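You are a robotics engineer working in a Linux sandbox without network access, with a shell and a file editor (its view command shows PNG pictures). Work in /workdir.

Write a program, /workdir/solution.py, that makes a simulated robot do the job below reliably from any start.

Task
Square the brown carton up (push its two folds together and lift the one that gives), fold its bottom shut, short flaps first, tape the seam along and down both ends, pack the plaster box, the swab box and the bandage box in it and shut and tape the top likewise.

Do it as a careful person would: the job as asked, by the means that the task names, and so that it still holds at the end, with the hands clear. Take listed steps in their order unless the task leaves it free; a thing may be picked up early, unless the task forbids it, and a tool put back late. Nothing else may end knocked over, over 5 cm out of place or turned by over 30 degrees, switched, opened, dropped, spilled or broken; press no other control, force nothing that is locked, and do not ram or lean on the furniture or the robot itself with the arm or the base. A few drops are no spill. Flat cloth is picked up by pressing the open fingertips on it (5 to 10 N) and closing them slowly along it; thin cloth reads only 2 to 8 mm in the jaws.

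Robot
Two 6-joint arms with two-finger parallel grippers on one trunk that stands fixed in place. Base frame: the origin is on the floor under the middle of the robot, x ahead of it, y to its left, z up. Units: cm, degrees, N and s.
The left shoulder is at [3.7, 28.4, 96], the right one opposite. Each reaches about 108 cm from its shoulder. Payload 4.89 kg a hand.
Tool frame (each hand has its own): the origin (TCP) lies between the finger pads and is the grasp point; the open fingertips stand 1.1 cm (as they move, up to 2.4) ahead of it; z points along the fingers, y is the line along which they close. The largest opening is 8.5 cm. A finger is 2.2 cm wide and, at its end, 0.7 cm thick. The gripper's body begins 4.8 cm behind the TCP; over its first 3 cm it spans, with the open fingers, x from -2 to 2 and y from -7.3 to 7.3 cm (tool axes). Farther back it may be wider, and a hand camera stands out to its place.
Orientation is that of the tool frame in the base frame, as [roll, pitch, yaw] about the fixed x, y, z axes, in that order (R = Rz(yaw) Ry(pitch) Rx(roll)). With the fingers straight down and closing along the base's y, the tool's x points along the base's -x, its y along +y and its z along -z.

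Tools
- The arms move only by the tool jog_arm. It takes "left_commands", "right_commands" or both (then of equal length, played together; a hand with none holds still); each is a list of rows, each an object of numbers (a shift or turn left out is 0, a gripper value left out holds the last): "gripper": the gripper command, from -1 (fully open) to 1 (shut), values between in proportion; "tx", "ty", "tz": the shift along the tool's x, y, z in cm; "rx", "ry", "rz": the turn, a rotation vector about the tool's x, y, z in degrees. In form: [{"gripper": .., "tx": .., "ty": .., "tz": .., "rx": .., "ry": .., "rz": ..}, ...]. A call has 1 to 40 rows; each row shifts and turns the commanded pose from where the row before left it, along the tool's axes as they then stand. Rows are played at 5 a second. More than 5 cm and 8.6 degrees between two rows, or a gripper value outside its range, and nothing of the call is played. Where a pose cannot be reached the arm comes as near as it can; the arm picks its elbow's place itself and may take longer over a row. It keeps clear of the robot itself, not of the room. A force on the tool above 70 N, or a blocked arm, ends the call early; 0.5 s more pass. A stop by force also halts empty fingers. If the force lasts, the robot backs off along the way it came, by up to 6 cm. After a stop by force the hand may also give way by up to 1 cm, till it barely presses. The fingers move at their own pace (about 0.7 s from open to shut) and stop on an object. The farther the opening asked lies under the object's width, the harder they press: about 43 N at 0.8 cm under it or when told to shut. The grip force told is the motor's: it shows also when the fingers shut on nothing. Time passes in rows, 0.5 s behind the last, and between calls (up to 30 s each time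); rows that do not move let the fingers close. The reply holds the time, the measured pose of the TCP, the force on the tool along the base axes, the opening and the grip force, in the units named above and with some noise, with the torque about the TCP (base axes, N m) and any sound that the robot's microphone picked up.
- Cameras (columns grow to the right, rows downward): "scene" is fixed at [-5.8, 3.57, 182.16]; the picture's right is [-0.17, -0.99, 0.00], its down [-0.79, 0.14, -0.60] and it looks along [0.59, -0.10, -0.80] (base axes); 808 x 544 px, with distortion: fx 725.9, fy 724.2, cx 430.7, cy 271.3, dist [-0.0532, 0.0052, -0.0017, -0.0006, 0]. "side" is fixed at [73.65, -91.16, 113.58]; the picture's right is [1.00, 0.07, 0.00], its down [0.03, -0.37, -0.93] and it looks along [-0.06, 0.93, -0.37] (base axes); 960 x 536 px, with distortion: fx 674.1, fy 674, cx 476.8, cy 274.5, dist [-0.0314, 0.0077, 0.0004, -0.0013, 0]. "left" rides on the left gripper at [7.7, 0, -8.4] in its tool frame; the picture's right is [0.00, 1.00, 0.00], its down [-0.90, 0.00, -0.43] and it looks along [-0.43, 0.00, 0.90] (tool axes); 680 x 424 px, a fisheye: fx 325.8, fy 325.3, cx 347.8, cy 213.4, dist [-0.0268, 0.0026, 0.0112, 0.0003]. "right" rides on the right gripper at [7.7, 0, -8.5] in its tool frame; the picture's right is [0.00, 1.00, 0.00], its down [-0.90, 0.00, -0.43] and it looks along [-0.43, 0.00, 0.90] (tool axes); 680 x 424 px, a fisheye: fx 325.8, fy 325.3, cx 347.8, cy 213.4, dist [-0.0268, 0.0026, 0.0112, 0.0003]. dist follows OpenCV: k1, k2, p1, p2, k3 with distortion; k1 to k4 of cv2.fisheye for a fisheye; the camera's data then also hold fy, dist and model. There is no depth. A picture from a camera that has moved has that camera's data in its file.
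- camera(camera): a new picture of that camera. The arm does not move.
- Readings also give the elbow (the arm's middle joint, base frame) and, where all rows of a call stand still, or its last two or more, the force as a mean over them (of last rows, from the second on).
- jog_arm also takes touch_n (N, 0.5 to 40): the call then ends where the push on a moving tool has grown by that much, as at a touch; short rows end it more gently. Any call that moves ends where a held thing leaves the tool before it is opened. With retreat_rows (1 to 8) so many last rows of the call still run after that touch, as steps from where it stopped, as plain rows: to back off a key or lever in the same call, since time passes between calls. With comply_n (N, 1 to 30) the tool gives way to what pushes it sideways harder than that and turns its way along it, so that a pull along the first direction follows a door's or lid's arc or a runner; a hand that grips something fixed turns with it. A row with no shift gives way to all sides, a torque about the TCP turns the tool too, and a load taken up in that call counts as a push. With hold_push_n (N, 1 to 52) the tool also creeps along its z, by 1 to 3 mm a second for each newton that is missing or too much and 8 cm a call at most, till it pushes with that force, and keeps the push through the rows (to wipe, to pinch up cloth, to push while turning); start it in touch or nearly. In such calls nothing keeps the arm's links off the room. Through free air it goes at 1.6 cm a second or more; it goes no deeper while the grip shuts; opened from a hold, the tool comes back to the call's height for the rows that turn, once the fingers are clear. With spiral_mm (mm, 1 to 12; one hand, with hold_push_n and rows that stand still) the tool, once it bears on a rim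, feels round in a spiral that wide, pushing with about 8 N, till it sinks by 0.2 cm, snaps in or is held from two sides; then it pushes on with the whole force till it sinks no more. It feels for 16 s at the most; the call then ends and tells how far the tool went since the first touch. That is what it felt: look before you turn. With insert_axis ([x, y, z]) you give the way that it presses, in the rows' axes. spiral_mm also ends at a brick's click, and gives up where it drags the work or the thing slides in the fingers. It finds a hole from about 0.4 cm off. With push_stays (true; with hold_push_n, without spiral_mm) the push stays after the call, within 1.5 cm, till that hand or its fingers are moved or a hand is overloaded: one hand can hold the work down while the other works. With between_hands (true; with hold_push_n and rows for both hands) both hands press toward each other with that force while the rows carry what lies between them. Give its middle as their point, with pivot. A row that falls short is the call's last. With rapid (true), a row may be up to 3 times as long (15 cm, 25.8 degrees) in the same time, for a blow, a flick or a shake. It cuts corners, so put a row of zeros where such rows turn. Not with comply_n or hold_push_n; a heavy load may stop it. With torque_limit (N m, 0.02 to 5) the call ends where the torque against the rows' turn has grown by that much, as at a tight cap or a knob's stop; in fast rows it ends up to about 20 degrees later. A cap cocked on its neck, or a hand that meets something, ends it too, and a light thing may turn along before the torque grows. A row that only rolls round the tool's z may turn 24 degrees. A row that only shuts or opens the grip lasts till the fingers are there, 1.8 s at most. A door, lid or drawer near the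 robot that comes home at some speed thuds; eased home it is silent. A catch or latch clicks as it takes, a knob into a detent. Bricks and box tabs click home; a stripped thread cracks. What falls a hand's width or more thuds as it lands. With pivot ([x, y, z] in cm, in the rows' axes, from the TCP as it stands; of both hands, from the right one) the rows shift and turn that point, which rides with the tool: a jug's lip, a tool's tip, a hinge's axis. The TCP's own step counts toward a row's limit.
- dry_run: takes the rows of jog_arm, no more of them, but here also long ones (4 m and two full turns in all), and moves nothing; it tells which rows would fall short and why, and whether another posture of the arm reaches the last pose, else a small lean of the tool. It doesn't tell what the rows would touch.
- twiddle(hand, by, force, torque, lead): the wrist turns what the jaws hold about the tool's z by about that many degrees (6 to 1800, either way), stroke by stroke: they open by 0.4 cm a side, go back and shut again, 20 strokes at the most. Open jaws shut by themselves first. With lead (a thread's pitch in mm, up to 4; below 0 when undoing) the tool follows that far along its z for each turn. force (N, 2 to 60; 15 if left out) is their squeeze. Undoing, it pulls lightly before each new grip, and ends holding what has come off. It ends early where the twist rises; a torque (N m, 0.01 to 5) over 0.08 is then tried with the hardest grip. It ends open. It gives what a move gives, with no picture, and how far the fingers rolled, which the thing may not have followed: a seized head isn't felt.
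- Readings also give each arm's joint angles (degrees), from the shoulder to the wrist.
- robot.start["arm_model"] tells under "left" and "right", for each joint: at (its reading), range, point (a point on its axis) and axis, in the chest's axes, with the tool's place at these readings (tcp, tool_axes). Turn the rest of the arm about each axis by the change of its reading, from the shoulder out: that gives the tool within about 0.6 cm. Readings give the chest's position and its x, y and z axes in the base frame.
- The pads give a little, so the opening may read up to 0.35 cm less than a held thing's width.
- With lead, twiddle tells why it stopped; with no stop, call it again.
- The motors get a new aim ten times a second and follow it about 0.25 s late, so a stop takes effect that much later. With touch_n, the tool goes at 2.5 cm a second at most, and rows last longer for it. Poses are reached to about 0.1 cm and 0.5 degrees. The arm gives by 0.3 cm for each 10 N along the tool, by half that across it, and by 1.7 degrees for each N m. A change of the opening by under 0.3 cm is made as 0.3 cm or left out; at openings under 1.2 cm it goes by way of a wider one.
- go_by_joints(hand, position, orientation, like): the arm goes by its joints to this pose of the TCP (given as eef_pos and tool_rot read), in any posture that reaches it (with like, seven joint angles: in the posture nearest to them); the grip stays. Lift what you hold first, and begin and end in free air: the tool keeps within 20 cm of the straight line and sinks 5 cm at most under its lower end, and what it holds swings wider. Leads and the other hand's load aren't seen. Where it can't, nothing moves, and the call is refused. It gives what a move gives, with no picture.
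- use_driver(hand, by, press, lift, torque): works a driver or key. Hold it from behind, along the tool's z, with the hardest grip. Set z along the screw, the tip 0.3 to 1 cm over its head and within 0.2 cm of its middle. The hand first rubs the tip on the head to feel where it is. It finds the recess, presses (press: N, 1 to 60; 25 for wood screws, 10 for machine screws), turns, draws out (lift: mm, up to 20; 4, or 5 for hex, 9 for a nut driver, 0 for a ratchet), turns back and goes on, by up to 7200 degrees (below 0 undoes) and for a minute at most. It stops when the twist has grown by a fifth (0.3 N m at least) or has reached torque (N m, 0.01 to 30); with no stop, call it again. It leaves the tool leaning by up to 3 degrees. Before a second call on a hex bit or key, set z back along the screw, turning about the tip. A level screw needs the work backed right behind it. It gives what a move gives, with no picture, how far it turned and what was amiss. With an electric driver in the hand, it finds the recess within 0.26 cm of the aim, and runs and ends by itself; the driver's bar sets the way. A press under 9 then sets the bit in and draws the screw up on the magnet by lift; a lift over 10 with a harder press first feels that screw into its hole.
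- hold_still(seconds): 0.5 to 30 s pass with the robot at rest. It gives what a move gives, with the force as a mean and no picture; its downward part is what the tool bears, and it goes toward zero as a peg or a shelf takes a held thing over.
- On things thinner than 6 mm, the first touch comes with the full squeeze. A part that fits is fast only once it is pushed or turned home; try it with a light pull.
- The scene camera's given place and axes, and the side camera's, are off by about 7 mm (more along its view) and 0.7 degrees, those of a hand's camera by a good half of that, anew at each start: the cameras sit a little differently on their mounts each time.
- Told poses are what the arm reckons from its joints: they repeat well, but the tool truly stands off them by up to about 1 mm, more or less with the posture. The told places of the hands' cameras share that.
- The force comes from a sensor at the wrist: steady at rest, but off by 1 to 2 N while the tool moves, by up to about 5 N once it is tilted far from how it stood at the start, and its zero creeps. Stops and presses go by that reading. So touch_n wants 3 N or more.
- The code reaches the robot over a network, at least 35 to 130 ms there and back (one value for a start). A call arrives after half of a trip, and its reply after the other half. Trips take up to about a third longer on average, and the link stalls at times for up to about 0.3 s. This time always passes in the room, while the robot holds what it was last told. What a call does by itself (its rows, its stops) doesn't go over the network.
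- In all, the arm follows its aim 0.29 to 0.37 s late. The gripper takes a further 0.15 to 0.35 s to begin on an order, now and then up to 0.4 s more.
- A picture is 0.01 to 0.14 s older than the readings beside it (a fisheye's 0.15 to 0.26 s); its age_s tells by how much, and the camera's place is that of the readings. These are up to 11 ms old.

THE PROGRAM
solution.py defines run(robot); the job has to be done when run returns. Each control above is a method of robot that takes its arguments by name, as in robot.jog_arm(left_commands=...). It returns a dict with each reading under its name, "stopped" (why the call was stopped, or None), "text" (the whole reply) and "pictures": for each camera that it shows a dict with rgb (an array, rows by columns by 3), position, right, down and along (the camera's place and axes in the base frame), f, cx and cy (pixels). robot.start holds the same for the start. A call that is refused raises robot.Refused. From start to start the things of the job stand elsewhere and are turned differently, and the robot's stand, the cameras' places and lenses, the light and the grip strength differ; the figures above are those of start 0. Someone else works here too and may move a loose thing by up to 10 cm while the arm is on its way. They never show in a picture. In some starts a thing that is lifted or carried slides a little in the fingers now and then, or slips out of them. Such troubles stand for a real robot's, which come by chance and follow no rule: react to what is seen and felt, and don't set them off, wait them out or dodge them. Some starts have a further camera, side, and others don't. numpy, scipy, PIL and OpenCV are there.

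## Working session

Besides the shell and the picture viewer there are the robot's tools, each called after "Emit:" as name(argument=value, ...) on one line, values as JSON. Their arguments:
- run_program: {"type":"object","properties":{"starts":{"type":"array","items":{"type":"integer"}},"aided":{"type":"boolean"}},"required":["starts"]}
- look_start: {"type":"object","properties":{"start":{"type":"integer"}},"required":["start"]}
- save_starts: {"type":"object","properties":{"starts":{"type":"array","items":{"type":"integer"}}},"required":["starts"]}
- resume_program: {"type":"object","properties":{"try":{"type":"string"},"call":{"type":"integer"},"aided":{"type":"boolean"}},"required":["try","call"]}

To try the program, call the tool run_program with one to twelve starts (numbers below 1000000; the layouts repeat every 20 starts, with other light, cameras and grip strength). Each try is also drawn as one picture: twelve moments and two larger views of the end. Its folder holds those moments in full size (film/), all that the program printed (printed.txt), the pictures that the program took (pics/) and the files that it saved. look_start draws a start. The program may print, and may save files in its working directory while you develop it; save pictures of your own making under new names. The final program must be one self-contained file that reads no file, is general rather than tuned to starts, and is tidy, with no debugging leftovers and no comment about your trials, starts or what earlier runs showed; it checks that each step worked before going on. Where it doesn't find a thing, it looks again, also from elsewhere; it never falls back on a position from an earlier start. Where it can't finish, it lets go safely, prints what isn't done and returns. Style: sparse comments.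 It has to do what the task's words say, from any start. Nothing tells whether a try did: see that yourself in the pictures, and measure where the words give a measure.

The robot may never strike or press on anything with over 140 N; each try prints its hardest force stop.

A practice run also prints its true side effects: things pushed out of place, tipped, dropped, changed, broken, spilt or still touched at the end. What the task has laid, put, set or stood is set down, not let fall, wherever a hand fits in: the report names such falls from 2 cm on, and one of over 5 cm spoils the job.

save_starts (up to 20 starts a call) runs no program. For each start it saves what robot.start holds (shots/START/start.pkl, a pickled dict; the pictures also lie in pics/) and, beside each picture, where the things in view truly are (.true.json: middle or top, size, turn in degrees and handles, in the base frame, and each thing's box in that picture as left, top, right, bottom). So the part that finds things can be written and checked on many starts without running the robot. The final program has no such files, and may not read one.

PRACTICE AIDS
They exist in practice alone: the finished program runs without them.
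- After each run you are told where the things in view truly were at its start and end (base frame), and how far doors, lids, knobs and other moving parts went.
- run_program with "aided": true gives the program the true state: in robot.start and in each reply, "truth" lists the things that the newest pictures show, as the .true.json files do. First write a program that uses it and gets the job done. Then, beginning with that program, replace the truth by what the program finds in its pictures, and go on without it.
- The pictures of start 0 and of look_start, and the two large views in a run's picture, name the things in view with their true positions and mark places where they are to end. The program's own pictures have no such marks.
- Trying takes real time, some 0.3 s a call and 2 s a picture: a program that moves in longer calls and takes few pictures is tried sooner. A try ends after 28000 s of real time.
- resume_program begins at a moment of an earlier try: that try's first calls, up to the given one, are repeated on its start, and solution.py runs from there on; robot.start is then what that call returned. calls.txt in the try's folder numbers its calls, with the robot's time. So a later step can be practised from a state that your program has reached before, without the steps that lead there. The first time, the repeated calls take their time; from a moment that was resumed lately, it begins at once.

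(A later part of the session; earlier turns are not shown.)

```bash
cd /workdir; cat src/core.py
```

```text
"""Squares a flat carton up, shuts and tapes its bottom, packs three boxes and shuts and tapes its top."""
import itertools
import re
from contextlib import suppress
from functools import partial

import cv2
import numpy as np
from numpy.linalg import inv, norm
from scipy.spatial.transform import Rotation

X, Y, Z = np.eye(3)
HANDS = ('left', 'right')
SIGN = {'left': -1, 'right': 1}


class Failed(Exception):
    """A step did not work."""


class NoWay(Failed):
    """The arms cannot get at something."""


# ---------------------------------------------------------------- geometry

def sin(a):
    return np.sin(np.radians(a))


def cos(a):
    return np.cos(np.radians(a))


def unit(v):
    return np.asarray(v, float) / norm(v)


def wrap(a, period=360):
    return (a + period / 2) % period - period / 2


def shift(*v):
    T = np.eye(4)
    T[:3, 3] = v[0] if len(v) == 1 else v
    return T


def spin(axis, angle=1.0):
    T = np.eye(4)
    T[:3, :3] = Rotation.from_rotvec(np.asarray(axis, float) * angle, degrees=True).as_matrix()
    return T


def turn_of(T):
    return Rotation.from_matrix(T[:3, :3]).as_rotvec(degrees=True)


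def apply(T, points):
    return np.asarray(points, float) @ T[:3, :3].T + T[:3, 3]


def flat(x, y, z, yaw):
    return shift(x, y, z) @ spin(Z, yaw)


def yaw_of(T):
    return np.degrees(np.arctan2(T[1, 0], T[0, 0]))


def tool(along, camera_side, at, point=(0, 0, 0)):
    """The hand's pose with its fingers `along` and its own `point` lying `at`."""
    z = unit(along)
    y = unit(np.cross(z, camera_side))
    T = np.eye(4)
    T[:3, :3] = np.column_stack([np.cross(y, z), y, z])
    T[:3, 3] = np.asarray(at, float) - T[:3, :3] @ point
    return T


def between(A, B, t):
    T = A @ spin(turn_of(inv(A) @ B), t)
    T[:3, 3] = A[:3, 3] + t * (B[:3, 3] - A[:3, 3])
    return T


def leaning(x, y=0):
    """The way of fingers that point down from a hand leaning by these angles toward x and y."""
    return -unit([np.tan(np.radians(x)), np.tan(np.radians(y)), 1])


def press(along, camera_side, points, at, normal):
    """The hand's pose with the foremost of its `points` lying `at` a face with this normal."""
    R = tool(along, camera_side, (0, 0, 0))
    points = apply(R, points)
    depth = points @ normal
    weights = np.exp((depth.min() - depth) / 0.3)
    point = weights @ points / weights.sum()
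    return shift(at - point + normal * (point @ normal - depth.min())) @ R


def fingertips(gap, sides=(-1, 1)):
    return [(x, s * (gap / 2 + y), tip(gap)) for x in (-1.1, 1.1) for y in (0, 0.7) for s in sides]


def knuckles(gap):
    return [(0, s * y, z, r) for s in (-1, 1)
            for y, z, r in ((1.3 + gap / 2, tip(gap) - 5, 2), (4.6 + gap / 10, -5.8 - 0.28 * gap, 1.7))]


def tip(gap):
    """How far the fingertips stand ahead of the TCP at this opening."""
    return np.sqrt(5.72 ** 2 - (gap / 2 - 0.55) ** 2) - 3.26


def block(T, size, poses=slice(None)):
    """Something to keep clear of, at all the poses of a path or at some."""
    return inv(T), np.asarray(size, float) / 2, poses


def clearance(centres, radii, blocks):
    """For each pose, the least distance of its balls from the blocks."""
    least = np.full(len(centres), 50.0)
    for T, half, poses in blocks:
        d = np.abs(apply(T, centres[poses])) - half
        d = norm(np.maximum(d, 0), axis=-1) + np.minimum(d.max(-1), 0)
        least[poses] = np.minimum(least[poses], (d - radii).min(1))
    return least


# ---------------------------------------------------------------- arms

UPPER, FORE, SIDE, WRIST, HAND = 42.5, 39.2, 13.4, 10.0, 24.2
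SHOULDER = {h: np.array([6.0, -42.0 * s, 96.0]) for h, s in SIGN.items()}
BODY = [block(shift(0, 0, 40), (32, 112, 80)), block(shift(-10, 0, 130), (6.5, 6.5, 100))]
PALM = np.array([(0, 0, -14, 4), (8, 0, -10.2, 2.8), (-3.8, 0, -10.5, 2.3), (0, 0, -8, 3),
                 (0, 5.4, -8, 2), (0, -5.4, -8, 2)])
FINGERS = np.array([(0, y, z, r) for y in (-3.5, 0, 3.5) for z, r in ((0.5, 1.8), (-3.5, 2.4))])


class Posture:
    """An arm at each of some poses: joint angles, balls that enclose it, and its ease (1 good, 0 at a limit)."""

    def __init__(self, hand, poses, extra=()):
        poses = np.asarray(poses)
        s, x, z = SIGN[hand], poses[:, :3, 0], poses[:, :3, 2]
        wrist = poses[:, :3, 3] - HAND * z - SHOULDER[hand]
        radius = np.maximum(norm(wrist[:, :2], axis=1), SIDE + 0.1)
        pan = np.arctan2(wrist[:, 1], wrist[:, 0]) - s * np.arcsin(SIDE / radius)
        out = np.stack([np.cos(pan), np.sin(pan), 0 * pan], 1)
        across = np.cross(Z, out)
        bend = np.arccos(np.clip(s * (z * across).sum(1), -1, 1))
        pitch = np.arctan2(-(z * out).sum(1), -z[:, 2])
        link = np.cos(pitch)[:, None] * out - np.sin(pitch)[:, None] * Z
        end = wrist - WRIST * link - s * SIDE * across
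        length = norm(end, axis=1)
        elbow = np.arccos(np.clip((length ** 2 - UPPER ** 2 - FORE ** 2) / (2 * UPPER * FORE), -1, 1))
        lift = (np.arctan2((end * out).sum(1), end[:, 2])
                - np.arctan2(FORE * np.sin(elbow), UPPER + FORE * np.cos(elbow)))
        roll = s * np.arctan2((np.cross(-link, x) * z).sum(1), -(link * x).sum(1))
        q = np.degrees(np.stack([pan, lift, elbow, lift + elbow - pitch, bend, np.unwrap(roll)], 1))
        self.q = q
        tightest = 159 - np.maximum(q[:, 1] - 25, 0) / 8
        sharpest = 150 + 32 * np.abs(cos(q[:, 5]))
        self.slack = UPPER + FORE - 0.3 - length
        self.ease = np.min([self.slack / 3, (radius - 22) / 8, (tightest - q[:, 2]) / 4,
                            (268 - q[:, 3]) / 15, (q[:, 3] + 10) / 20, (80 - np.abs(q[:, 4] - 90)) / 15,
                            (sharpest - q[:, 4]) / 5, (174 - np.abs(q[:, 5])) / 10], 0)
        joint = UPPER * (np.sin(lift)[:, None] * out + np.cos(lift)[:, None] * Z)
        balls = [(s * 13.8 * across + joint * t, 6) for t in np.linspace(0.2, 1, 6)]
        balls += [(joint + (end - joint) * t, 5.8 - 1.3 * t) for t in np.linspace(0, 1, 8)]
        balls += [(end + s * SIDE * across * t, 4.6) for t in (0.5, 1)]
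        balls += [(wrist + link * t, 4.6) for t in (-12.5, -5)] + [(wrist + z * t, 4.6) for t in (-2.5, 0, 5)]
        own = np.vstack([PALM, *extra])
        carried = np.einsum('nij,kj->nki', poses[:, :3, :3], own[:, :3]) + poses[:, None, :3, 3]
        self.centres = np.concatenate([np.stack([c for c, _ in balls], 1) + SHOULDER[hand], carried], 1)
        self.radii = np.concatenate([[r for _, r in balls], own[:, 3]])

    def room(self, blocks):
        return clearance(self.centres, self.radii, blocks)

    def apart(self, other):
        """The gap to the other arm, less the berth that the robot gives its upper arms."""
        mine, theirs = (p.radii + 3 * (np.arange(len(p.radii)) < 6) for p in (self, other))
        return (norm(self.centres[:, :, None] - other.centres[:, None], axis=-1) - mine[:, None] - theirs).min((1, 2))

    def merit(self, blocks):
        return min(1.0, self.ease.min(), self.room(blocks).min() / 3)


def inward(hand, T):
    """The level way from a place toward the hand's shoulder."""
    return unit((SHOULDER[hand] - T[:3, 3]) * (1, 1, 0))


def choose(options, blocks, extra=None, keep=12):
    """Of each hand's options (cost, poses, note) those that go best together; gives the merit and the notes."""
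    ranked = []
    for hand, some in options.items():
        rated = []
        for cost, poses, note in some:
            posture = Posture(hand, poses, (extra or {}).get(hand, ()))
            rated.append((1 if note is None else posture.merit(blocks), cost, posture, note))
        ranked.append(sorted(rated, key=lambda r: r[1] - r[0])[:keep])
    best = None
    for picks in itertools.product(*ranked):
        merit, cost = min(p[0] for p in picks), sum(p[1] for p in picks)
        if best and merit - cost <= best[0]:
            continue
        if len(picks) == 2:
            merit = min(merit, (picks[0][2].apart(picks[1][2]).min() - 1) / 4)
        if not best or merit - cost > best[0]:
            best = merit - cost, merit, {h: p[3] for h, p in zip(options, picks)}
    return best[1:]


def swing(hand, A, B, n, before=(), after=()):
    """Poses from A to B, between those before and after, that roll the wrist the way its joint allows."""
    axis = np.cross(A[:3, 2], B[:3, 2])
    tilt = axis / max(norm(axis), 1e-9) * np.degrees(np.arctan2(norm(axis), A[:3, 2] @ B[:3, 2]))
    roll = turn_of(inv(spin(tilt) @ A) @ B)[2]
    times = np.linspace(0, 1, n + 1)

    def path(by):
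        poses = np.array([spin(tilt, t) @ A @ spin(Z, by * t) for t in times])
        poses[:, :3, 3] = A[:3, 3] + times[:, None] * (B[:3, 3] - A[:3, 3])
        return [*before, *poses, *after]

    poses = path(roll)
    last = Posture(hand, poses).q[-1, 5]
    if abs(last) > 180:
        poses = path(roll - 360 * np.sign(last) * SIGN[hand])
    return poses[1:]


def rows_through(poses, **more):
    """The rows that take a hand from the first of these poses through the others."""
    steps = [inv(A) @ B for A, B in zip(poses, poses[1:])]
    keys = 'tx', 'ty', 'tz', 'rx', 'ry', 'rz'
    return [dict(zip(keys, map(float, [*D[:3, 3], *turn_of(D)])), **more) for D in steps]


class Arms:
    def __init__(self, robot):
        self.robot = robot
        self.last = dict(robot.start)
        self.aim = {h: self.pose(h) for h in HANDS}
        self.load = {h: () for h in HANDS}
        self.holding = set()
        self.heard = []

    def pose(self, hand):
        T = shift(self.last[hand + '_eef_pos'])
        T[:3, :3] = Rotation.from_euler('xyz', self.last[hand + '_tool_rot'], degrees=True).as_matrix()
        return T

    def force(self, hand):
        return np.array(self.last[hand + '_ft_force'], float)

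    def gap(self, hand):
        return self.last[hand + '_finger_gap']

    def settle(self, *hands):
        for h in hands or HANDS:
            self.aim[h] = self.pose(h)

    def move(self, paths, step=3.0, turn=7.0, gap=None, rest=0, **options):
        """Takes the hands through their poses together; gives the reason if the move was cut short."""
        paths = {h: [self.aim[h], *np.reshape(p, (-1, 4, 4))] for h, p in paths.items()}
        rows = {h: [] for h in paths}
        for k in range(1, max(map(len, paths.values()))):
            legs = {h: (p[min(k - 1, len(p) - 1)], p[min(k, len(p) - 1)]) for h, p in paths.items()}
            n = max(max(norm(B[:3, 3] - A[:3, 3]) / step, norm(turn_of(inv(A) @ B)) / turn) for A, B in legs.values())
            n = max(1, int(np.ceil(n - 1e-6)))
            for h, (A, B) in legs.items():
                rows[h] += [between(A, B, i / n) for i in range(1, n + 1)]
        for h in rows:
            rows[h] += [rows[h][-1]] * rest
        for first in range(0, max(map(len, rows.values())), 40):
            commands = {}
            for h in rows:
                poses, opening = [self.aim[h], *rows[h][first:first + 40]], gap[h] if isinstance(gap, dict) else gap
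                grip = {} if gap is None else {'gripper': float(np.clip(1 - opening / 4.25, -1, 1))}
                commands[h + '_commands'], self.aim[h] = rows_through(poses, **grip), poses[-1]
            reply = self.robot.jog_arm(**commands, **options)
            self.last.update(reply)
            self.heard += re.findall(r'\w+', ''.join(re.findall(r'heard: (.*)', reply['text'])))
            trouble = reply['stopped'] or ('out of reach' if 'out of reach' in reply['text'] else None)
            if trouble:
                self.settle(*rows)
                if 'left the tool' in trouble and not any(h + ' hand' in trouble for h in self.holding):
                    row = first + int(re.search(r'row (\d+)', trouble).group(1)) - 1
                    return self.move({h: r[row:] or r[-1:] for h, r in rows.items()}, step, turn, gap, **options)
                return trouble
        return None

    def go(self, paths, **how):
        trouble = self.move(paths, **how)
        if trouble:
            raise Failed(trouble)

    def bear(self, hand, force):
        """Presses straight down, and keeps doing so while the other hand works."""
        down = -self.aim[hand][2, :3]
        self.go({hand: self.aim[hand]}, rest=5, hold_push_n=force, insert_axis=down.tolist(), push_stays=True)
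        self.settle(hand)

    def grip(self, gap, *hands):
        self.move({h: self.aim[h] for h in hands}, gap=gap, rest=4)

    def take(self, gap, *hands):
        self.grip(gap, *hands)
        self.holding |= set(hands)

    def release(self, gap, *hands):
        self.holding -= set(hands)
        self.load.update({h: () for h in hands})
        self.grip(gap, *hands)

    def back_off(self, by, *hands, **how):
        self.settle(*hands)
        self.go({h: self.aim[h] @ shift(0, 0, -by) for h in hands}, **how)

    def reaches(self, paths):
        """Asks the robot whether it can follow these paths."""
        reply = self.robot.dry_run(**{h + '_commands': rows_through([self.aim[h], *p]) for h, p in paths.items()})
        return 'fall short' not in reply['text']

    def route(self, start, goals, blocks):
        """The hands' paths through free air, by way of places high enough to clear the blocks and each other."""
        ends = {h: (start[h], goals.get(h, start[h])) for h in HANDS}
        best = None
        ways = [(*way, 0, 0) for way in ((0, 0), (6, 0), (12, 0), (12, 8), (20, 8), (20, 16), (30, 12), (30, 24),
                                         (6, -6), (12, -10), (20, -8), (20, -16), (30, -14))]
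        for rise, draw, bow, side in ways + list(itertools.product((6, 12, 20), (0,), (5, 10), range(0, 360, 45))):
            paths = {}
            for h, (A, B) in ends.items():
                if h not in goals:
                    paths[h] = [A] * 18
                    continue
                top = max(A[2, 3], B[2, 3], min(A[2, 3], B[2, 3]) + rise) if rise else 0
                over = [shift(draw * inward(h, T) + Z * max(0, top - T[2, 3])) @ T for T in (A, B)]
                paths[h] = swing(h, *over, 12, [between(A, over[0], t) for t in (0, 0.3, 0.6)],
                                 [between(over[1], B, t) for t in (0.4, 0.7, 1)])
                paths[h] = [shift(bow * sin(180 * k / 17) * spin(Z, side)[:3, 0]) @ T for k, T in enumerate(paths[h])]
            postures = {h: Posture(h, [ends[h][0], *paths[h]], (FINGERS, *self.load[h])) for h in HANDS}
            measures = [(postures['left'].apart(postures['right']) - 1) / 4]
            for h in goals:
                measures += [postures[h].ease, postures[h].room(blocks) / 3]
            worst = min(m.min() - min(1, m[0], m[-1]) for m in measures) - (rise + abs(draw) + bow) / 300
            paths = {h: paths[h] for h in goals}
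            if (not best or worst > best[0]) and start is self.aim and not self.reaches(paths):
                note('DRY', round(worst, 2), (rise, draw, bow, side))
                worst -= 0.8
            if not best or worst > best[0]:
                best = worst, paths
            if best[0] > -0.1:
                break
        return best

    def travel(self, goals, blocks, gap=None, tries=3):
        self.settle(*goals)
        worst, paths = self.route(self.aim, goals, blocks)
        stages = [paths]
        if len(goals) == 2 and worst < -0.3:
            for order in (HANDS, HANDS[::-1]):
                a = self.route(self.aim, {order[0]: goals[order[0]]}, blocks)
                b = self.route({**self.aim, order[0]: goals[order[0]]}, {order[1]: goals[order[1]]}, blocks)
                if min(a[0], b[0]) > worst:
                    worst, stages = min(a[0], b[0]), [a[1], b[1]]
        note('route', round(worst, 2)) if worst < -0.25 else None
        for paths in stages:
            moved = [k for k in range(18) if any(
                not np.allclose(p[k], p[k - 1] if k else self.aim[h], atol=1e-3) for h, p in paths.items())]
            trouble = self.move({h: [p[k] for k in moved or [0]] for h, p in paths.items()},
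                                step=4 if worst > -0.9 else 1, turn=8.3 if worst > -0.9 else 3, gap=gap, rest=1)
            if trouble == 'out of reach' and tries:
                note('short', self.last['text'][:200])
                return self.travel(goals, blocks, gap, tries - 1)
            if trouble:
                raise Failed(trouble)
```

```bash
cd /workdir; cat src/steps.py | sed -n 420,780p
```

```text
            left, right = (self.feel_table(h, paths[h][1]) for h in HANDS)
            if abs(left - right) > 0.45:
                raise Failed('a finger has come down on the carton')
            self.furnish(up((left + right) / 2 - self.table[2, 3], self.table))
            F = self.level(F)
            paths = self.squaring(F, 0, self.picks['right'][1:], ((left - right) / 2, (right - left) / 2))
        self.follow(paths, 1, 2, step=1.5, rest=2)
        free = {h: arms.force(h) for h in HANDS}
        self.follow(paths, 2, 3, step=0.5)
        self.follow(paths, 3, 4, step=0.3, rest=2)
        probe('pushed')
        if self.stance == 'flat' and (arms.force('right') - free['right']) @ F[:3, 0] < 2:
            raise Failed('the fingers do not meet the folds')
        self.follow(paths, 4, -16, step=1, rest=2)
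        for _ in range(4):
            probe('raised')
            if (arms.force('right') - free['right'])[2] > 6:
                break
            arms.go({'right': up(-0.12, arms.aim['right'])}, rest=2)
        for poses in (paths['left'][-17], paths['left'][-16:-13]):
            arms.go({'left': poses}, step=2.5, rest=1)
            if (arms.force('right') - free['right'])[2] < 3:
                raise Failed('the fold has slipped off the finger')
        arms.go({'left': paths['left'][-13]}, step=0.6, rest=2)
        probe('on top')
        arms.go({'right': paths['right'][-1]}, step=1.5)
        arms.go({'left': paths['left'][-12:-5]}, step=0.7, rest=22)
        probe('peak')
        arms.go({'left': paths['left'][-5:]}, step=1.2)
        self.stand('tube', F)

    def feel_table(self, hand, T):
        """The table's height, from a touch just below the pose T."""
        arms = self.arms
        arms.go({hand: up(2, T)}, step=2, rest=1)
        if not arms.move({hand: up(-2.5, T)}, step=0.15, touch_n=4):
            raise Failed('cannot feel the table')
        height = apply(arms.pose(hand), fingertips(5 if hand == 'left' else 0))[:, 2].min()
        note('table', round(height, 2), 'seen', round(self.table[2, 3], 2), arms.force(hand))
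        arms.go({hand: up(2, T)}, step=2)
        return height

    # ------------------------------------------------------------ turning

    def turn(self, stance):
        """Brings the carton to the working place, tipping it away by a quarter turn if the stance is a new one."""
        before = self.stance
        for _ in range(4):
            if before == 'tube':
                self.square()
            self.attempt(self.quarter_turn, stance)
            self.see(stance, before)
            if self.stance == stance:
                return
        raise Failed('the carton does not turn over')

    def turning(self, stance):
        """The hands' paths: the left turns the carton by one end wall, about the right's fingertips on the other."""
        K, end = self.middle, up(STANCES[stance][2] + 0.1, self.place)
        top, by = max(K[2, 3], end[2, 3]) + 4, -90 * (stance != self.stance)
        states = [K] + [up(top - T[2, 3], T) @ spin(X, by * t)
                        for t in np.linspace(0, 1, 7) for T in [between(K, end, t)]] + [end @ spin(X, by)]

        def grasp(s, lean, start, roll, clear=0.0):
            along = -s * sin(lean) * X + cos(lean) * (sin(start) * Y - cos(start) * Z)
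            side = cos(roll) * s * X + sin(roll) * unit(np.cross(along, X))
            return press(along, side, fingertips(5 if s < 0 else 0), s * (LONG / 2 + BOARD + clear) * X, s * X)

        def path(s, frames, hold, start):
            off, on = (grasp(s, hold[0], start, hold[1], clear) for clear in (2.5, 0))
            return [up(4, frames[0] @ off), frames[0] @ off, *[T @ on for T in frames],
                    frames[-1] @ off, up(4, frames[-1] @ off)]

        # Leans and rolls at which only the fingertips touch the wall.
        left = [(45, 0), (35, 0), (55, 0)]
        right = (38, 25), (45, 25), (26, 20), (32, 45), (38, 70), (39, 100), (32, 135)
        right = [(lean, s * roll) for lean, roll in right for s in (1, -1)]
        level = [flat(*T[:3, 3], yaw_of(T)) for T in states]
        return states, self.plan('turn the carton over', {
            'left': (partial(path, -1, states), left, (55, 45, 65, 35)),
            'right': (partial(path, 1, level), right, (20, 35, 0, 50, -15, 65))},
            load={'left': ([(0, -2.9, 1, 0.3), (0, 2.9, 1, 0.3)],)})

    def quarter_turn(self, stance):
        arms, (states, paths) = self.arms, self.turning(stance)

        def push(T):
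            return (arms.force('right') - arms.force('left') - free) @ T[:3, 0] / 2

        self.travel({h: p[0] for h, p in paths.items()}, gap={'left': 5, 'right': 0})
        self.follow(paths, 1, 2, step=2)
        free, squeeze = arms.force('right') - arms.force('left'), 0
        self.follow(paths, 2, 3, step=1, rest=1)
        while push(states[0]) < 7:
            if squeeze > 1.3:
                arms.go({h: p[1] for h, p in paths.items()}, step=1.5)
                raise Failed('the carton is not between the hands')
            squeeze += np.clip((10 - push(states[0])) / 45, 0.08, 0.25)
            arms.go({h: shift(-SIGN[h] * squeeze * states[0][:3, 0]) @ p[2] for h, p in paths.items()}, rest=2)
        note('push', round(squeeze, 2), round(push(states[0]), 1))
        for h, p in paths.items():
            p[2:-2] = [shift(-SIGN[h] * squeeze * T[:3, 0]) @ pose for T, pose in zip(states, p[2:-2])]
        self.follow(paths, 3, -3, step=2, turn=5)
        self.follow(paths, -3, -2, step=1.2, rest=1)
        held = push(states[-1]) > 3
        probe(f'turned {push(states[-1]):.1f}')
        self.follow(paths, -2, step=1.5)
        self.stand(stance, self.place)
        if not held:
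            raise Failed('the carton has slipped')

    # ------------------------------------------------------------ folding

    def short_flaps(self):
        """The hands' paths; the left's open fingers end on both short flaps."""
        C = self.mouth

        def left(side, back):
            arc = (0, 5.8, 2), (0, 5.8), (15, 5.8), (30, 5.8), (45, 6), (55, 6.2), (62, 6.4), (76, 6.4), (103, 6.1)
            poses = [C @ press(leaning(0, back), side * Y, fingertips(8.5, [-side]),
                               *np.add(on_flap(-X, *f), [3.2 * Y, 0 * Y]))
                     for f in arc]
            return [up(5, poses[0]), *poses, poses[-1]]

        def right(side, lean, front):
            arc = (0, 5.8, 2), (0, 5.8), (15, 5.8), (32, 5.6), (52, 5), (72, 4), (88, 3.2), (92, 3.2), (92, 3.2)
            poses = [C @ press(leaning(lean, -front), side * X,
                               fingertips(0), *np.add(on_flap(X, *f), [3.2 * Y, 0 * Y]))
                     for f in arc]
            return [up(5, poses[0]), *poses, C @ shift(5, 0, 10) @ inv(C) @ poses[-1]]

        return self.plan('fold the short flaps', {'left': (left, (1, -1), (0, 10, 20)),
                                                  'right': (right, (1, -1), (35, 45, 25), (0, 15, 25))})

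    def front_flap(self, left, wide=True):
        """The right hand's path, first on the flap's edge, so that the carton does not slide, then on its face."""
        C = self.mouth
        arc = [(-55, 1.2), (-35, 1.2), (-18, 1.1), (-8, 0.7), (0, 0.5)] if wide else [(-20, -0.4), (2, 0.1)]
        arc += [(6, 0.4), (15, 0.4), (25, 0.4), (35, 0.3), (45, 0.2)]

        def path(side, lean, aside, first):
            def hand(angle):
                return leaning(aside, -np.interp(angle, (-55, 15), (lean + first, lean))), side * Y

            edge = [C @ press(*hand(angle), [(0, y, tip(0)) for y in (-0.7, 0.7)],
                              on_flap(-Y, angle, FLAP - sink)[0] + X, Z)
                    for angle, sink in arc]
            face = [C @ press(*hand(f[0]), fingertips(0), *np.add(on_flap(-Y, *f), [u * X, 0 * X]))
                    for u, *f in ((1.5, 58, 5.8), (2.5, 70, 4.8), (3.5, 82, 4), (3.5, 90, 3.5, -1.0))]
            return [up(5 + 4 * wide, edge[0]), *edge, *face]

        choices = path, (-1, 1), (35, 45), (10, 25, 0), (0, -12)
        return self.plan('fold the front flap', {'right': choices}, still=left)['right']

    def back_flap(self, right):
        """The left hand's path; its open fingers end on both long flaps."""
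        C, out = self.mouth, -20 * (self.stance == 'splayed')

        def path(side, lean):
            arc = ((out, 6.6, 2), (out, 6.6), (out / 2, 6.7), (10, 6.7), (25, 6.4), (40, 5.9), (55, 5.2), (70, 4.2),
                   (82, 3.3), (90, 2.9, -0.9))
            poses = [C @ press(leaning(-lean), side * X, fingertips(8.5, [-side]),
                               *np.add(on_flap(Y, *f), [np.interp(f[0], (40, 82), (-2, -4.5)) * X, 0 * X]))
                     for f in arc]
            return [up(5, poses[0]), *poses]

        return self.plan('fold the back flap', {'left': (path, (-1, 1), (35, 45, 25))}, still=right)['left']

    def fold_short(self):
        arms, paths = self.arms, self.short_flaps()
        self.travel({h: p[0] for h, p in paths.items()}, gap={'left': 8.5, 'right': 0})
        free = arms.force('left')
        self.follow(paths, 1, -1, step=1.2, rest=1)
        self.follow(paths, -1, step=2.5)
        probe(f'short flaps {(arms.force("left") - free)[2]:.1f}')
        if (arms.force('left') - free)[2] < 1.5:
            raise Failed('the short flaps are not under the fingers')

    def fold_long(self, stance, again):
        """Folds the long flaps, and leaves the left hand holding them down."""
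        arms = self.arms
        path = self.front_flap(arms.pose('left'), again or self.stance == 'splayed')
        self.travel({'right': path[0]}, gap=0)
        free = arms.force('right')
        arms.go({'right': path[1:]}, step=1, rest=2)
        _, back, down = (arms.force('right') - free) @ self.mouth[:3, :3]
        probe(f'front flap {back:.1f} {down:.1f}')
        if down < max(4, back):
            raise Failed('the front flap is not under the fingers')
        self.lift(np.clip(self.mouth[2, 3] + 10 - arms.aim['left'][2, 3], 0, 10), 'left')
        path = self.back_flap(arms.pose('right'))
        self.travel({'left': path[0]}, gap=8.5)
        self.stand(stance, self.places['carton'])
        arms.go({'left': path[1:]}, step=1, rest=1)
        arms.back_off(7, 'right')
        arms.bear('left', 20)
        height = apply(inv(self.mouth) @ arms.pose('left'), fingertips(8.5))[:, 2].min()
        probe(f'shut {height:.2f}')
        if not -0.6 < height < 1.2:
            raise Failed('the long flaps do not lie flat')

    def open_out(self):
        for _ in range(3):
            self.attempt(self.splay)
            self.see('splayed', 'open')
            if self.stance == 'splayed':
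                return
        raise Failed('the flaps do not stay open')

    def splay(self):
        """Bends the long flaps outward, to make room for the hand."""
        C = self.mouth

        def path(s, side, lean, outward):
            arc = [(0, 5.8, 2.5), (0, 5.8), (-15, 5.8), (-25, 5.8),
                   (-35, 5.8), (-42, 5.8), (-25, 5.8, 0.5), (-10, 5.8, 1)]
            poses = [C @ press(leaning(s * lean, -s * outward), side * s * X,
                               fingertips(0), *on_flap(-s * Y, *f, inner=True))
                     for f in arc]
            return [up(4, poses[0]), *poses, up(5, poses[-1])]

        ends = [block(C @ shift(s * 11.2, 0, 3.5), (0.4, 14.4, 7.5)) for s in (-1, 1)]
        paths = self.plan('open the flaps out', {
            h: (partial(path, SIGN[h]), (-1, 1), (30, 40, 20), (0, -10)) for h in HANDS}, more=ends)
        self.travel({h: p[0] for h, p in paths.items()}, gap=0)
        self.follow(paths, 1, 7, step=1.2, rest=4)
        self.follow(paths, 7, step=2)
        self.stand('splayed', self.places['carton'])

    # ------------------------------------------------------------ taping

    def seal(self, stance):
        """Shuts the flaps that stand up, short ones first, and tapes them."""
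        for attempt in range(5):
            if not alike(self.places['carton'], self.place, 360, 4):
                self.turn(self.stance)
            folded = self.stance == stance or self.attempt(self.fold_short)
            if folded and self.attempt(self.fold_long, stance, attempt > 0):
                self.tape()
                if self.taped(stance):
                    return
            else:
                before = self.stance
                self.see(before, stance)
                self.stand(before, self.places['carton'])
        raise Failed('the flaps do not stay shut')

    def taped(self, stance):
        shows = np.nan
        for slants in ((48, 42, 35), (55, 40, 30)):
            shows = np.fmax(shows, tape_shows(self.see(stance, slants=slants), self.mouth))
            note('TAPE', np.round(shows, 2))
            if (shows > 0.12).all():
                break
        return not (shows <= 0.12).any()

    def tape(self):
        arms = self.arms
        for attempt in range(5):
            self.stand(self.stance, self.level(find_seam(self.see(self.stance, hands=['right']), self.mouth)))
            report('carton', self.places['carton'], 0, 'seam', 0)
            self.take_gun()
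            if (self.bring_gun() or attempt > 1) and self.holds('right'):
                break
            self.put_back('right')
            arms.bear('left', 20)
        else:
            raise Failed('cannot hold the tape gun')
        if not self.attempt(self.lay_tape):
            self.lift(np.clip(5 - self.roller()[2], 0, 10), 'right')
        u, _, z = self.roller()
        if u < 5:
            arms.move({'right': [self.gun(max(u, -10), z, -55), self.gun(10, z, -80)]})
        for _ in range(4):
            if self.put_back('right') or not self.attempt(self.take_gun):
                break
        if self.held:
            raise Failed('cannot put the tape gun down')
        self.lift(6, 'left')

    def gun(self, u, z, angle):
        """The right hand's pose with the gun's roller at this place in the plane of the seam."""
        grasp = self.held['right'][1] if 'right' in self.held else GRASP
        return self.mouth @ shift(u, 0, z) @ spin(X, 90) @ spin(Z, angle) @ inv(ROLLER) @ grasp

    def roller(self):
        return apply(inv(self.mouth), (self.arms.pose('right') @ inv(self.held['right'][1]) @ ROLLER)[:3, 3])

    def gun_grasp(self, G, _=None):
        def path(back):
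            grasp = G @ GRASP
            return [up(9 - 0.75 * back, grasp @ shift(0, 0, -back)), up(0.5, grasp @ shift(0, 0, -1.5)), grasp]

        return self.plan('take the gun', {'right': (path, (8, 4, 1.5, 0))}, [GUN], least=0.1)['right']

    def trace_gun(self):
        """Looks from several sides for the gun where it has fallen."""
        best = 0
        for attempt in range(3):
            target = up(4, self.level(self.places[GUN]))[:3, 3]
            views = [self.look({'right': target}, 32 + 6 * attempt, slants, k)[0]
                     for k, slants in enumerate(((0, 10, -10), (-20, -10, 0), (40, 30, 20)))]
            G, score = find_fallen_gun(views, self.table[2, 3], self.on_table)
            report('fallen', G, score)
            if score > max(best, 0.43):
                best = score
                self.enter(GUN, G, *GUN_PARTS)
            if best > 0.7 - 0.15 * attempt:
                return
        if not best:
            raise Failed('cannot find the tape gun')

    def gun_room(self, places):
        """The gap between the gun, lifted a little from each of these places, and the things around it."""
        centres = np.array([apply(up(4.5, G) @ GRASP, GUN_BALLS[:, :3]) for G in places])
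        return clearance(centres, GUN_BALLS[:, 3], self.blocks(GUN))

    def berths(self, G, overhang):
        """The free places on the table for the gun, turned as at G; those with the nearest handle come first."""
        margin = 8 if overhang else max(12, 3 + max((apply(G, HUB) - apply(G, GUN_CORNERS)) @ self.table[:3, 1]))
        places = [shift((apply(self.table, (u, v, 0)) - apply(G, HUB)) * (1, 1, 0)) @ G
                  for u in range(18, 40, 3) for v in np.arange(margin - self.edge, 3, 3)]
        return sorted(itertools.compress(places, self.gun_room(places) > 1.8),
                      key=lambda T: norm(apply(T, (-9, -1.7, 0)) - SHOULDER['right']))

    def handle_grasps(self, G, least):
        """The grasps on the handle that the right hand can get at, each with the tilt to set the gun down in."""
        blocks = self.blocks(GUN) + [block(G @ shift(*middle, size[2] / 2), size) for size, middle in GUN_PARTS[1:]]
        grasps = []
        for roll, tilt in (0, 0), (90, -35), (-90, 35), (180, -105), (-180, 105):
            tilt = shift(0, 0, 2.9) @ spin(X, tilt) @ shift(0, 0, -2.9)
            for along, lean, side in itertools.product((-7, -9.5, -12.5), (20, 0, 40, -20, 60, -40), (-1, 1)):
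                grasp = HANDLE @ spin(X, roll) @ tool((sin(lean), 0, -cos(lean)), side * X, along * X)
                poses = G @ grasp @ shift(0, 0, -8), G @ grasp
                if (G @ spin(X, roll))[2, 2] > 0.35 and Posture('right', poses, (knuckles(6),)).merit(blocks) > least:
                    grasps.append((grasp, up(-apply(tilt, GUN_CORNERS)[:, 2].min(), tilt)))
        return grasps

    def moving_gun(self, grasps, ends, gap):
        """The right hand's path that takes the gun, by one of the grasps, to the first of the ends that it gets to."""
        G = self.places[GUN]
        room = min(self.gun_room([G])[0] - 0.5, 1)
        for least, end in itertools.product((0.1, -0.1), ends):
            ways = []
            for grasp, tilt in grasps:
                start, last = G @ grasp, end @ tilt @ grasp
                way = swing('right', up(4, start), up(4, last), 6)
                if self.gun_room([up(-4, T) @ inv(grasp) for T in way]).min() > room:
                    ways.append([start @ shift(0, 0, -8), start, *way, last])
            with suppress(NoWay):
                if ways:
                    return self.plan('shift the gun', {'right': (ways.__getitem__, range(len(ways)))}, [GUN],
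                                     load={'right': (knuckles(gap),)}, least=least)['right']
        raise NoWay('cannot get at the tape gun')

    def shifting(self):
        """The right hand's path that brings the gun as near as it can to lying on its plate within easy reach."""
        G = self.places[GUN]
        home = self.homes.get(GUN, G)
        for by, yaw in itertools.product((0, 2.5, -2.5, 4, -4, 7, 10, 14), (yaw_of(home), yaw_of(self.table) + 90)):
            goal = self.level(flat(*home[:3, 3] + by * inward('right', home), yaw))
```

```bash
cd /workdir; cat src/steps.py | sed -n 780,1101p
```

```text
            goal = self.level(flat(*home[:3, 3] + by * inward('right', home), yaw))
            with suppress(NoWay):
                self.gun_grasp(goal)
                if self.merits[-1] > 0.45:
                    break
        self.homes[GUN] = goal
        lying = G[2, 2] > 0.9
        most = abs(wrap(yaw_of(G) - yaw_of(goal))) + 10 if lying else 180
        turns = [turn for turn in sorted(range(-160, 181, 20), key=abs) if abs(turn) <= most]
        ends = [shift(by * inward('right', goal)) @ goal for by in (0, 3, 6)]
        ends += [T for turn in turns for T in self.berths(goal @ spin(Z, turn), lying)[:7:3]]
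        return self.moving_gun(self.handle_grasps(G, -0.1), [T for T in ends if not (lying and alike(T, G, 360, 2))], 6)

    def hauling(self):
        """The right hand's path that takes the gun, standing on edge, by its roll to where its handle can be got at."""
        G = self.places[GUN]
        axle, along = G[:3, 2], np.cross(G[:3, 2], Z)
        if norm(along) < 0.8:
            raise NoWay('the tape gun is not on edge')
        ways = [spin(axle, lean)[:3, :3] @ unit(np.cross(axle, along)) for lean in (0, 20, -20, 40, -40, 55, -55)]
        grasps = [(inv(G) @ tool(way, side * np.cross(way, axle), apply(G, HUB) - 2.5 * way), np.eye(4))
                  for way in ways for side in (-1, 1)]
        turns = yaw_of(self.table) - yaw_of(G) + np.array([60, 30, 90, 0, 120, 150, 180, -150, -30, -120, -60, -90])
        ends = [T for turn in turns for T in self.berths(spin(Z, turn) @ G, False)[:7:3] if self.handle_grasps(T, 0.1)]
        return self.moving_gun(grasps, ends, 8)

    def dragging(self):
        """The right hand's path that draws the gun by its hub to where its handle can be got at."""
        G = self.places[GUN]
        berths = [T for T in self.berths(G, True) if not alike(T, G, 360, 2)]
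        goal = next((T for least in (0.3, 0) for T in berths if self.handle_grasps(T, least)), None)
        if goal is None:
            raise NoWay('no place to drag the tape gun to')
        hub, goal = (apply(inv(self.table) @ T, HUB) for T in (G, goal))

        def path(side, lean, toward):
            T = press(leaning(lean, -toward), side * X, fingertips(4), hub * (1, 1, 2), Z)
            return [self.table @ shift(by) @ T for by in (7 * Z, 2.5 * Z, -2 * Z, max(21 - hub[0], 0) * X, goal - hub)]

        choices = path, (-1, 1), (0, 15, -15, 30, -30, -45), (10, 25, 35, 45, 0)
        return self.plan('drag the gun', {'right': choices}, [GUN])['right']

    def drag_gun(self):
        over, near, under, *way = self.dragging()
        self.travel({'right': over}, gap=4)
        self.drag('right', GUN, near, under, way, 12)

    def shift_gun(self):
        arms = self.arms
        for planner, width in ((self.shifting, 2.6), (self.hauling, 5.6)):
            with suppress(NoWay):
                over, start, *_, end = planner()
                break
        else:
            return self.drag_gun()
        self.travel({'right': over}, gap=min(width + 3.4, 8.5))
        arms.move({'right': start}, step=0.5, rest=1, touch_n=8)
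        arms.take(0, 'right')
        self.lift(3, 'right')
        probe('gun lifted')
        if abs(arms.gap('right') - width) < 1:
            balls = GUN_BALLS.copy()
            balls[:, :3] = apply(inv(start) @ self.places[GUN] @ GRASP, balls[:, :3])
            self.pick_up('right', GUN, (balls,))
            if self.carry('right', up(3, end)):
                arms.move({'right': up(-4, end)}, step=0.4, touch_n=8)
                probe('gun shifted')
                self.enter(GUN, end @ inv(start) @ self.places[GUN])
        self.let_go('right', 3.3)
        arms.settle('right')
        arms.move({'right': arms.aim['right'] @ shift(0, 0, -4)}, step=1)
        self.lift(6, 'right')

    def take_gun(self):
        arms = self.arms
        for _ in range(8):
            try:
                path, _ = self.reach(GUN, 'right', self.gun_grasp)
            except Failed as trouble:
                if not isinstance(trouble, NoWay):
                    self.trace_gun()
                with suppress(NoWay):
                    self.shift_gun()
                continue
            arms.grip(5.5, 'right')
            if not arms.move({'right': path[1:]}, step=0.5, rest=1, touch_n=8):
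                arms.take(0, 'right')
                if 1.7 < arms.gap('right') < 2.7:
                    self.pick_up('right', GUN, (GUN_BALLS,))
                    self.lift(5, 'right')
                    probe('gun')
                    if self.holds('right'):
                        return
                self.let_go('right', 3.3)
            self.lift(8, 'right')
        raise Failed('cannot take the tape gun')

    def bring_gun(self):
        """Takes the gun to the right end of the seam, and tells whether it is seen to lie well in the fingers."""
        if not self.carry('right', self.gun(14.5, 3, -80)):
            return False
        view, hand = self.view('left'), self.arms.pose('right')
        G, score = find_held_gun(view, hand @ inv(GRASP))
        note('HELD', turn_of(inv(hand @ inv(GRASP)) @ G)[1].round(1), round(score, 2))
        if score > 0.35:
            self.held['right'] = GUN, inv(G) @ hand, self.held['right'][2]
        probe('gun ready', cams=['left'])
        return score > 0.35

    def bracing(self, holding):
        """The left hand's path from the seam to the back flap, and the gun's angles at the left end and at the cut."""
        C, gun, lifted = self.mouth, self.gun, up(4.5, holding)
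        down = -39 if Posture('right', [gun(-13.6, 1, -39)]).room(BODY)[0] > 2 else -44

        def path(way, u, aside):
            T = C @ press(leaning(*way), spin(Z, aside)[:3, 1], fingertips(0), np.array([u, 5.6, BOARD - 0.3]), Z)
            return [lifted, *swing('left', lifted, up(4, T), 4), *[T] * 9]

        def run(cut):
            return [gun(14.5, -4.6, -80), *[gun(7, 1.6, -80)] * 4, *[gun(u, 1.6, -65 - u) for u in (4, 0, -4, -8, -11)],
                    gun(-13.6, 1, down), gun(-12.5, -5.5, cut), gun(-16, -5.5, cut), gun(-16, 5, -55)]

        ways = [(-30, 35), (-30, 40), (-15, 40), (-15, 45), (0, 40), (0, 45), (-30, 30), (15, 40), (15, 30)]
        paths = self.plan('hold the carton from behind',
                          {'left': (path, ways, (-5, -7, -2), (30, 15, 0)), 'right': (run, (-48, down))},
                          but=['carton', *(BOXES if self.stance == 'open' else ())], load={'right': (GUN_BALLS,)})
        return paths['left'][:6], down, self.picks['right'][0]

    def lay_tape(self):
        """Runs the gun up the right end, along the seam and down the left end, and pulls the tape off."""
        arms, C, gun, roller = self.arms, self.mouth, self.gun, self.roller

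        def roll(goal, **how):
            """Rolls over the top with a steady push, and gives the roller's height."""
            axis = -between(arms.aim['right'], np.reshape(goal, (-1, 4, 4))[-1], 0.5)[2, :3]
            arms.go({'right': goal}, hold_push_n=11.5 + zero, insert_axis=axis.tolist(), **how)
            arms.settle('right')
            probe(f'rolled {roller()}')
            if not (-0.5 < roller()[2] < 3 and self.holds('right')):
                raise Failed('the roller is not on the seam')
            return roller()[2]

        def meet(side, z, angle):
            """Presses the roller on an end wall; gives where it touched, and where it has to be aimed."""
            free = arms.force('right')
            if not arms.move({'right': gun(side * 10, z, angle)}, step=0.3, touch_n=3):
                raise Failed('the roller does not meet the carton')
            touch, depth = roller()[0], 0
            for more in (1.25, 0.3, 0.3):
                depth += more
                arms.go({'right': gun(touch - side * depth, z, angle)}, step=0.3, rest=2)
                push = side * (arms.force('right') - free) @ C[:3, 0]
                if push > 5.8:
                    break
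            probe(f'wall {touch:.2f} {depth:.2f} {push:.1f}N {roller()}')
            return touch, touch - side * depth

        brace, down, cut = self.bracing(arms.pose('left'))
        arms.go({'right': gun(14.5, -4.6, -80)}, step=2, rest=2)
        zero = float(arms.force('right')[2]) + GUN_WEIGHT
        wall, aim = meet(1, -4.6, -80)
        arms.go({'right': [gun(aim, 3, -80), gun(wall - 2.2, 3, -80), gun(wall - 2.2, 2.3, -80)]}, step=0.8)
        top = roll(arms.aim['right'], rest=7, push_stays=True)
        top = roll(gun(wall - 5.5, top, -80), step=0.8, push_stays=True)
        arms.settle('left')
        arms.go({'left': brace[0]})
        arms.go({'left': brace[1:5]}, gap=0, rest=3)
        arms.go({'left': brace[5]}, step=1.2, rest=1)
        arms.bear('left', 20)
        probe('braced')
        arms.settle('right')
        top = roll([arms.aim['right']] * 2 + [gun(wall - 23.4, top, -55)], step=0.8)
        corner = (wall - 24, top + 0.3), (wall - 26, top), (wall - 26, top - 1.5)
        for down in range(down, -49, -2):
            trouble = arms.move({'right': [gun(u, z, down) for u, z in corner]}, step=0.8, turn=5, rest=2)
            if trouble != 'out of reach':
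                break
        if trouble:
            raise Failed(trouble)
        far, aim = meet(-1, top - 1.5, down)
        arms.go({'right': gun(aim + 0.15, top - 7, down)}, step=0.7, rest=1)
        probe(f'down {roller()}')
        cut = min(cut, down)
        away = [gun(far + 0.4, top - 7, cut), gun(far - 3.5, top - 7, cut), gun(far - 3.5, top + 4, -55)]
        arms.go({'right': away}, step=2)
        probe('away')

    # ------------------------------------------------------------ packing

    def packing(self, name, slot, I, size, right=None, least=-0.2):
        """The left hand's path from over a small box at I to a slot, lengthwise, with the camera inside the flaps."""
        C = self.mouth
        goal = C @ shift(slot, 0, BOARD - DEEP)
        bulk = np.array([(9.8, 0, -8.5), (9.8, 0, -12), (-5.6, 0, -8.5),
                         (-5.6, 0, -12.5), (-3.8, 0, -16), (3.8, 0, -16)])

        def grasp(side, lean, offset):
            return press(leaning(lean), side * X, fingertips(size[1]), np.array([offset, 0, 1.2]), Z)

        def fits(how):
            points = apply(inv(C) @ goal @ grasp(*how), bulk)
            return np.abs(points[points[:, 2] < FLAP + 1, 0]).max(initial=0) < LONG / 2 - 0.9

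        def path(how, flip):
            source, T = I @ spin(Z, flip) @ grasp(*how), goal @ grasp(*how)
            over = up(DEEP + FLAP + 2.5, T)
            return [up(7, source), source, up(over[2, 3] - source[2, 3], source), over, up(9, T), T]

        s = -np.sign(slot)
        hows = list(filter(fits, itertools.product((s, -s), (0, -10, 10, -20, 20), (0, 1.2 * s, 2.4 * s))))
        carton = [block(self.places['carton'] @ shift(0, 0, z), size, slice(2))
                  for z, size in ((8.7, STANCES['open'][0]), (14, (22, 20.5, 7)))]
        choices = path, hows, (0, 180)
        return self.plan('pack the ' + name, {'left': choices}, [name, 'carton'], carton, right, least=least)['left']

    def finger_room(self, name, I, size):
        """How much room the fingers have to spare on both sides of a small box at I."""
        points = [(x, s * (size[1] / 2 + 1.4), 2) for x in np.linspace(-3, 3, 7) for s in (-1, 1)]
        return clearance(apply(I, points)[None], 0.6, self.others(name) + self.fixed[-1:])[0]

    def make_room(self, name, slot):
        """Draws a small box, by the shortest free way, to where the hand can take it."""
        I, size = self.places[name], self.parts[name][0][0]
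        corners = list(itertools.product(np.linspace(-1, 1, 7) * size[0] / 2, (-size[1] / 2, size[1] / 2), (2,)))

        def worth(by):
            room = clearance(np.array([apply(shift(t * by) @ I, corners) for t in np.linspace(0, 1, 6)]), 0,
                             self.others(name) + self.fixed[-1:])
            brink = apply(inv(self.table) @ shift(by) @ I, corners)[:, 1].min() + self.edge - 1
            return (min(self.finger_room(name, shift(by) @ I, size), brink, 1.5)
                    + 2 * min(room.min() - min(room[0], 0.3), 0) - norm(by) / 10)

        def path(by, yaw, lean):
            T = I @ spin(Z, yaw) @ press(leaning(lean), X, fingertips(2), size[2] * Z, Z)
            return [up(6, T), up(1.5, T), up(-1, T), shift(by) @ T]

        ways = [r * (I @ spin(Z, a))[:3, 0] for r in (2, 4, 6, 8, 11, 14) for a in range(0, 360, 30)]
        for by in sorted((by for by in ways if worth(by) > -1.5), key=worth, reverse=True):
            with suppress(NoWay):
                self.packing(name, slot, shift(by) @ I, size, least=0.15)
                choices = partial(path, by), (0, 180, 90, -90, 45, -45, 135, -135), (0, 15, -15, 30, -30, 45, -45)
                over, near, under, end = self.plan('move the ' + name, {'left': choices}, [name])['left']
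                break
        else:
            raise NoWay('no room to take the ' + name)
        self.travel({'left': over}, gap=2)
        self.drag('left', name, near, under, [end], 6)

    def pack(self, name):
        """Sets a small box into the carton, at one end or else at the other."""
        arms, slot = self.arms, SLOTS[name]
        for attempt in range(8):
            try:
                poses, size = self.reach(name, 'left', partial(self.packing, name, slot))
                cramped = attempt % 2 == 0 and self.finger_room(name, self.places[name], size) < 0
            except NoWay:
                cramped = True
            if cramped:
                self.attempt(self.make_room, name, slot)
                continue
            arms.grip(size[1] + 1.8, 'left')
            if not arms.move({'left': poses[1]}, step=0.5, rest=1, touch_n=8):
                arms.take(size[1] - 0.9, 'left')
                probe('gripped')
                if abs(arms.gap('left') - size[1]) < 0.55:
                    self.pick_up('left', name)
                    if not arms.move({'left': poses[2]}) and self.carry('left', poses[3]):
                        arms.move({'left': up(-0.8, poses[5])}, step=0.4, touch_n=3.5)
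                        height = (arms.pose('left') - poses[5])[2, 3]
                        probe(f'set {height:.2f}')
                        if self.holds('left') and height + size[2] > DEEP - 2 * BOARD:
                            slot = -slot
                            arms.move({'left': poses[3]})
                            self.put_back('left')
                            continue
                self.let_go('left', 1)
            self.lift(poses[3][2, 3] - arms.pose('left')[2, 3], 'left')
            self.travel({'left': poses[3]}, gap=8.5)
            views = [self.view(h) for h in HANDS]
            if not self.recognise(views, 'splayed'):
                views = self.see('splayed')
            if self.packed(name, views[0]):
                self.loose.pop(name, None)
                return
        raise Failed('cannot get the ' + name + ' into the carton')

    def packed(self, name, view):
        found = [(area, apply(inv(self.mouth), middle))
                 for area, middle, _ in patches(view, name, self.mouth[2, 3] - 5)]
        note('PACKED', *[f'{a:.0f} {m[:2]}' for a, m in found])
        return any(area > 8 and abs(u) < LONG / 2 and abs(v) < SHORT / 2 for area, (u, v, _) in found)

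    # ------------------------------------------------------------ the whole

    def steps(self):
        return [('square the carton', [self.survey, self.square]),
                ('shut and tape its bottom',
                 [self.choose_place, partial(self.turn, 'standing'), partial(self.seal, 'capped')]),
                ('turn it over', [partial(self.turn, 'lying'), partial(self.turn, 'open'), self.open_out]),
                *[('pack the ' + name, [partial(self.pack, name)]) for name in BOXES],
                ('shut and tape its top', [partial(self.see, 'splayed'), partial(self.seal, 'shut')])]

    def give_up(self):
        """Sets down what is still held, and takes the hands clear."""
        for hand in list(self.held):
            self.attempt(self.put_back, hand)
            if hand in self.held and self.arms.move({hand: self.level(self.arms.aim[hand])}, step=0.5, touch_n=5):
                self.let_go(hand, 3.3)
        self.lift(8, *HANDS)


def run(robot):
    job = Job(robot)
    steps = job.steps()
    for k, (_, parts) in enumerate(steps):
        try:
            for part in parts:
                part()
        except (Failed, robot.Refused) as trouble:
            print(f'Stopped: {trouble}. Not done: ' + ', '.join(name for name, _ in steps[k:]) + '.')
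            return job.give_up()
    print('The carton is packed, and taped at both ends.')
```

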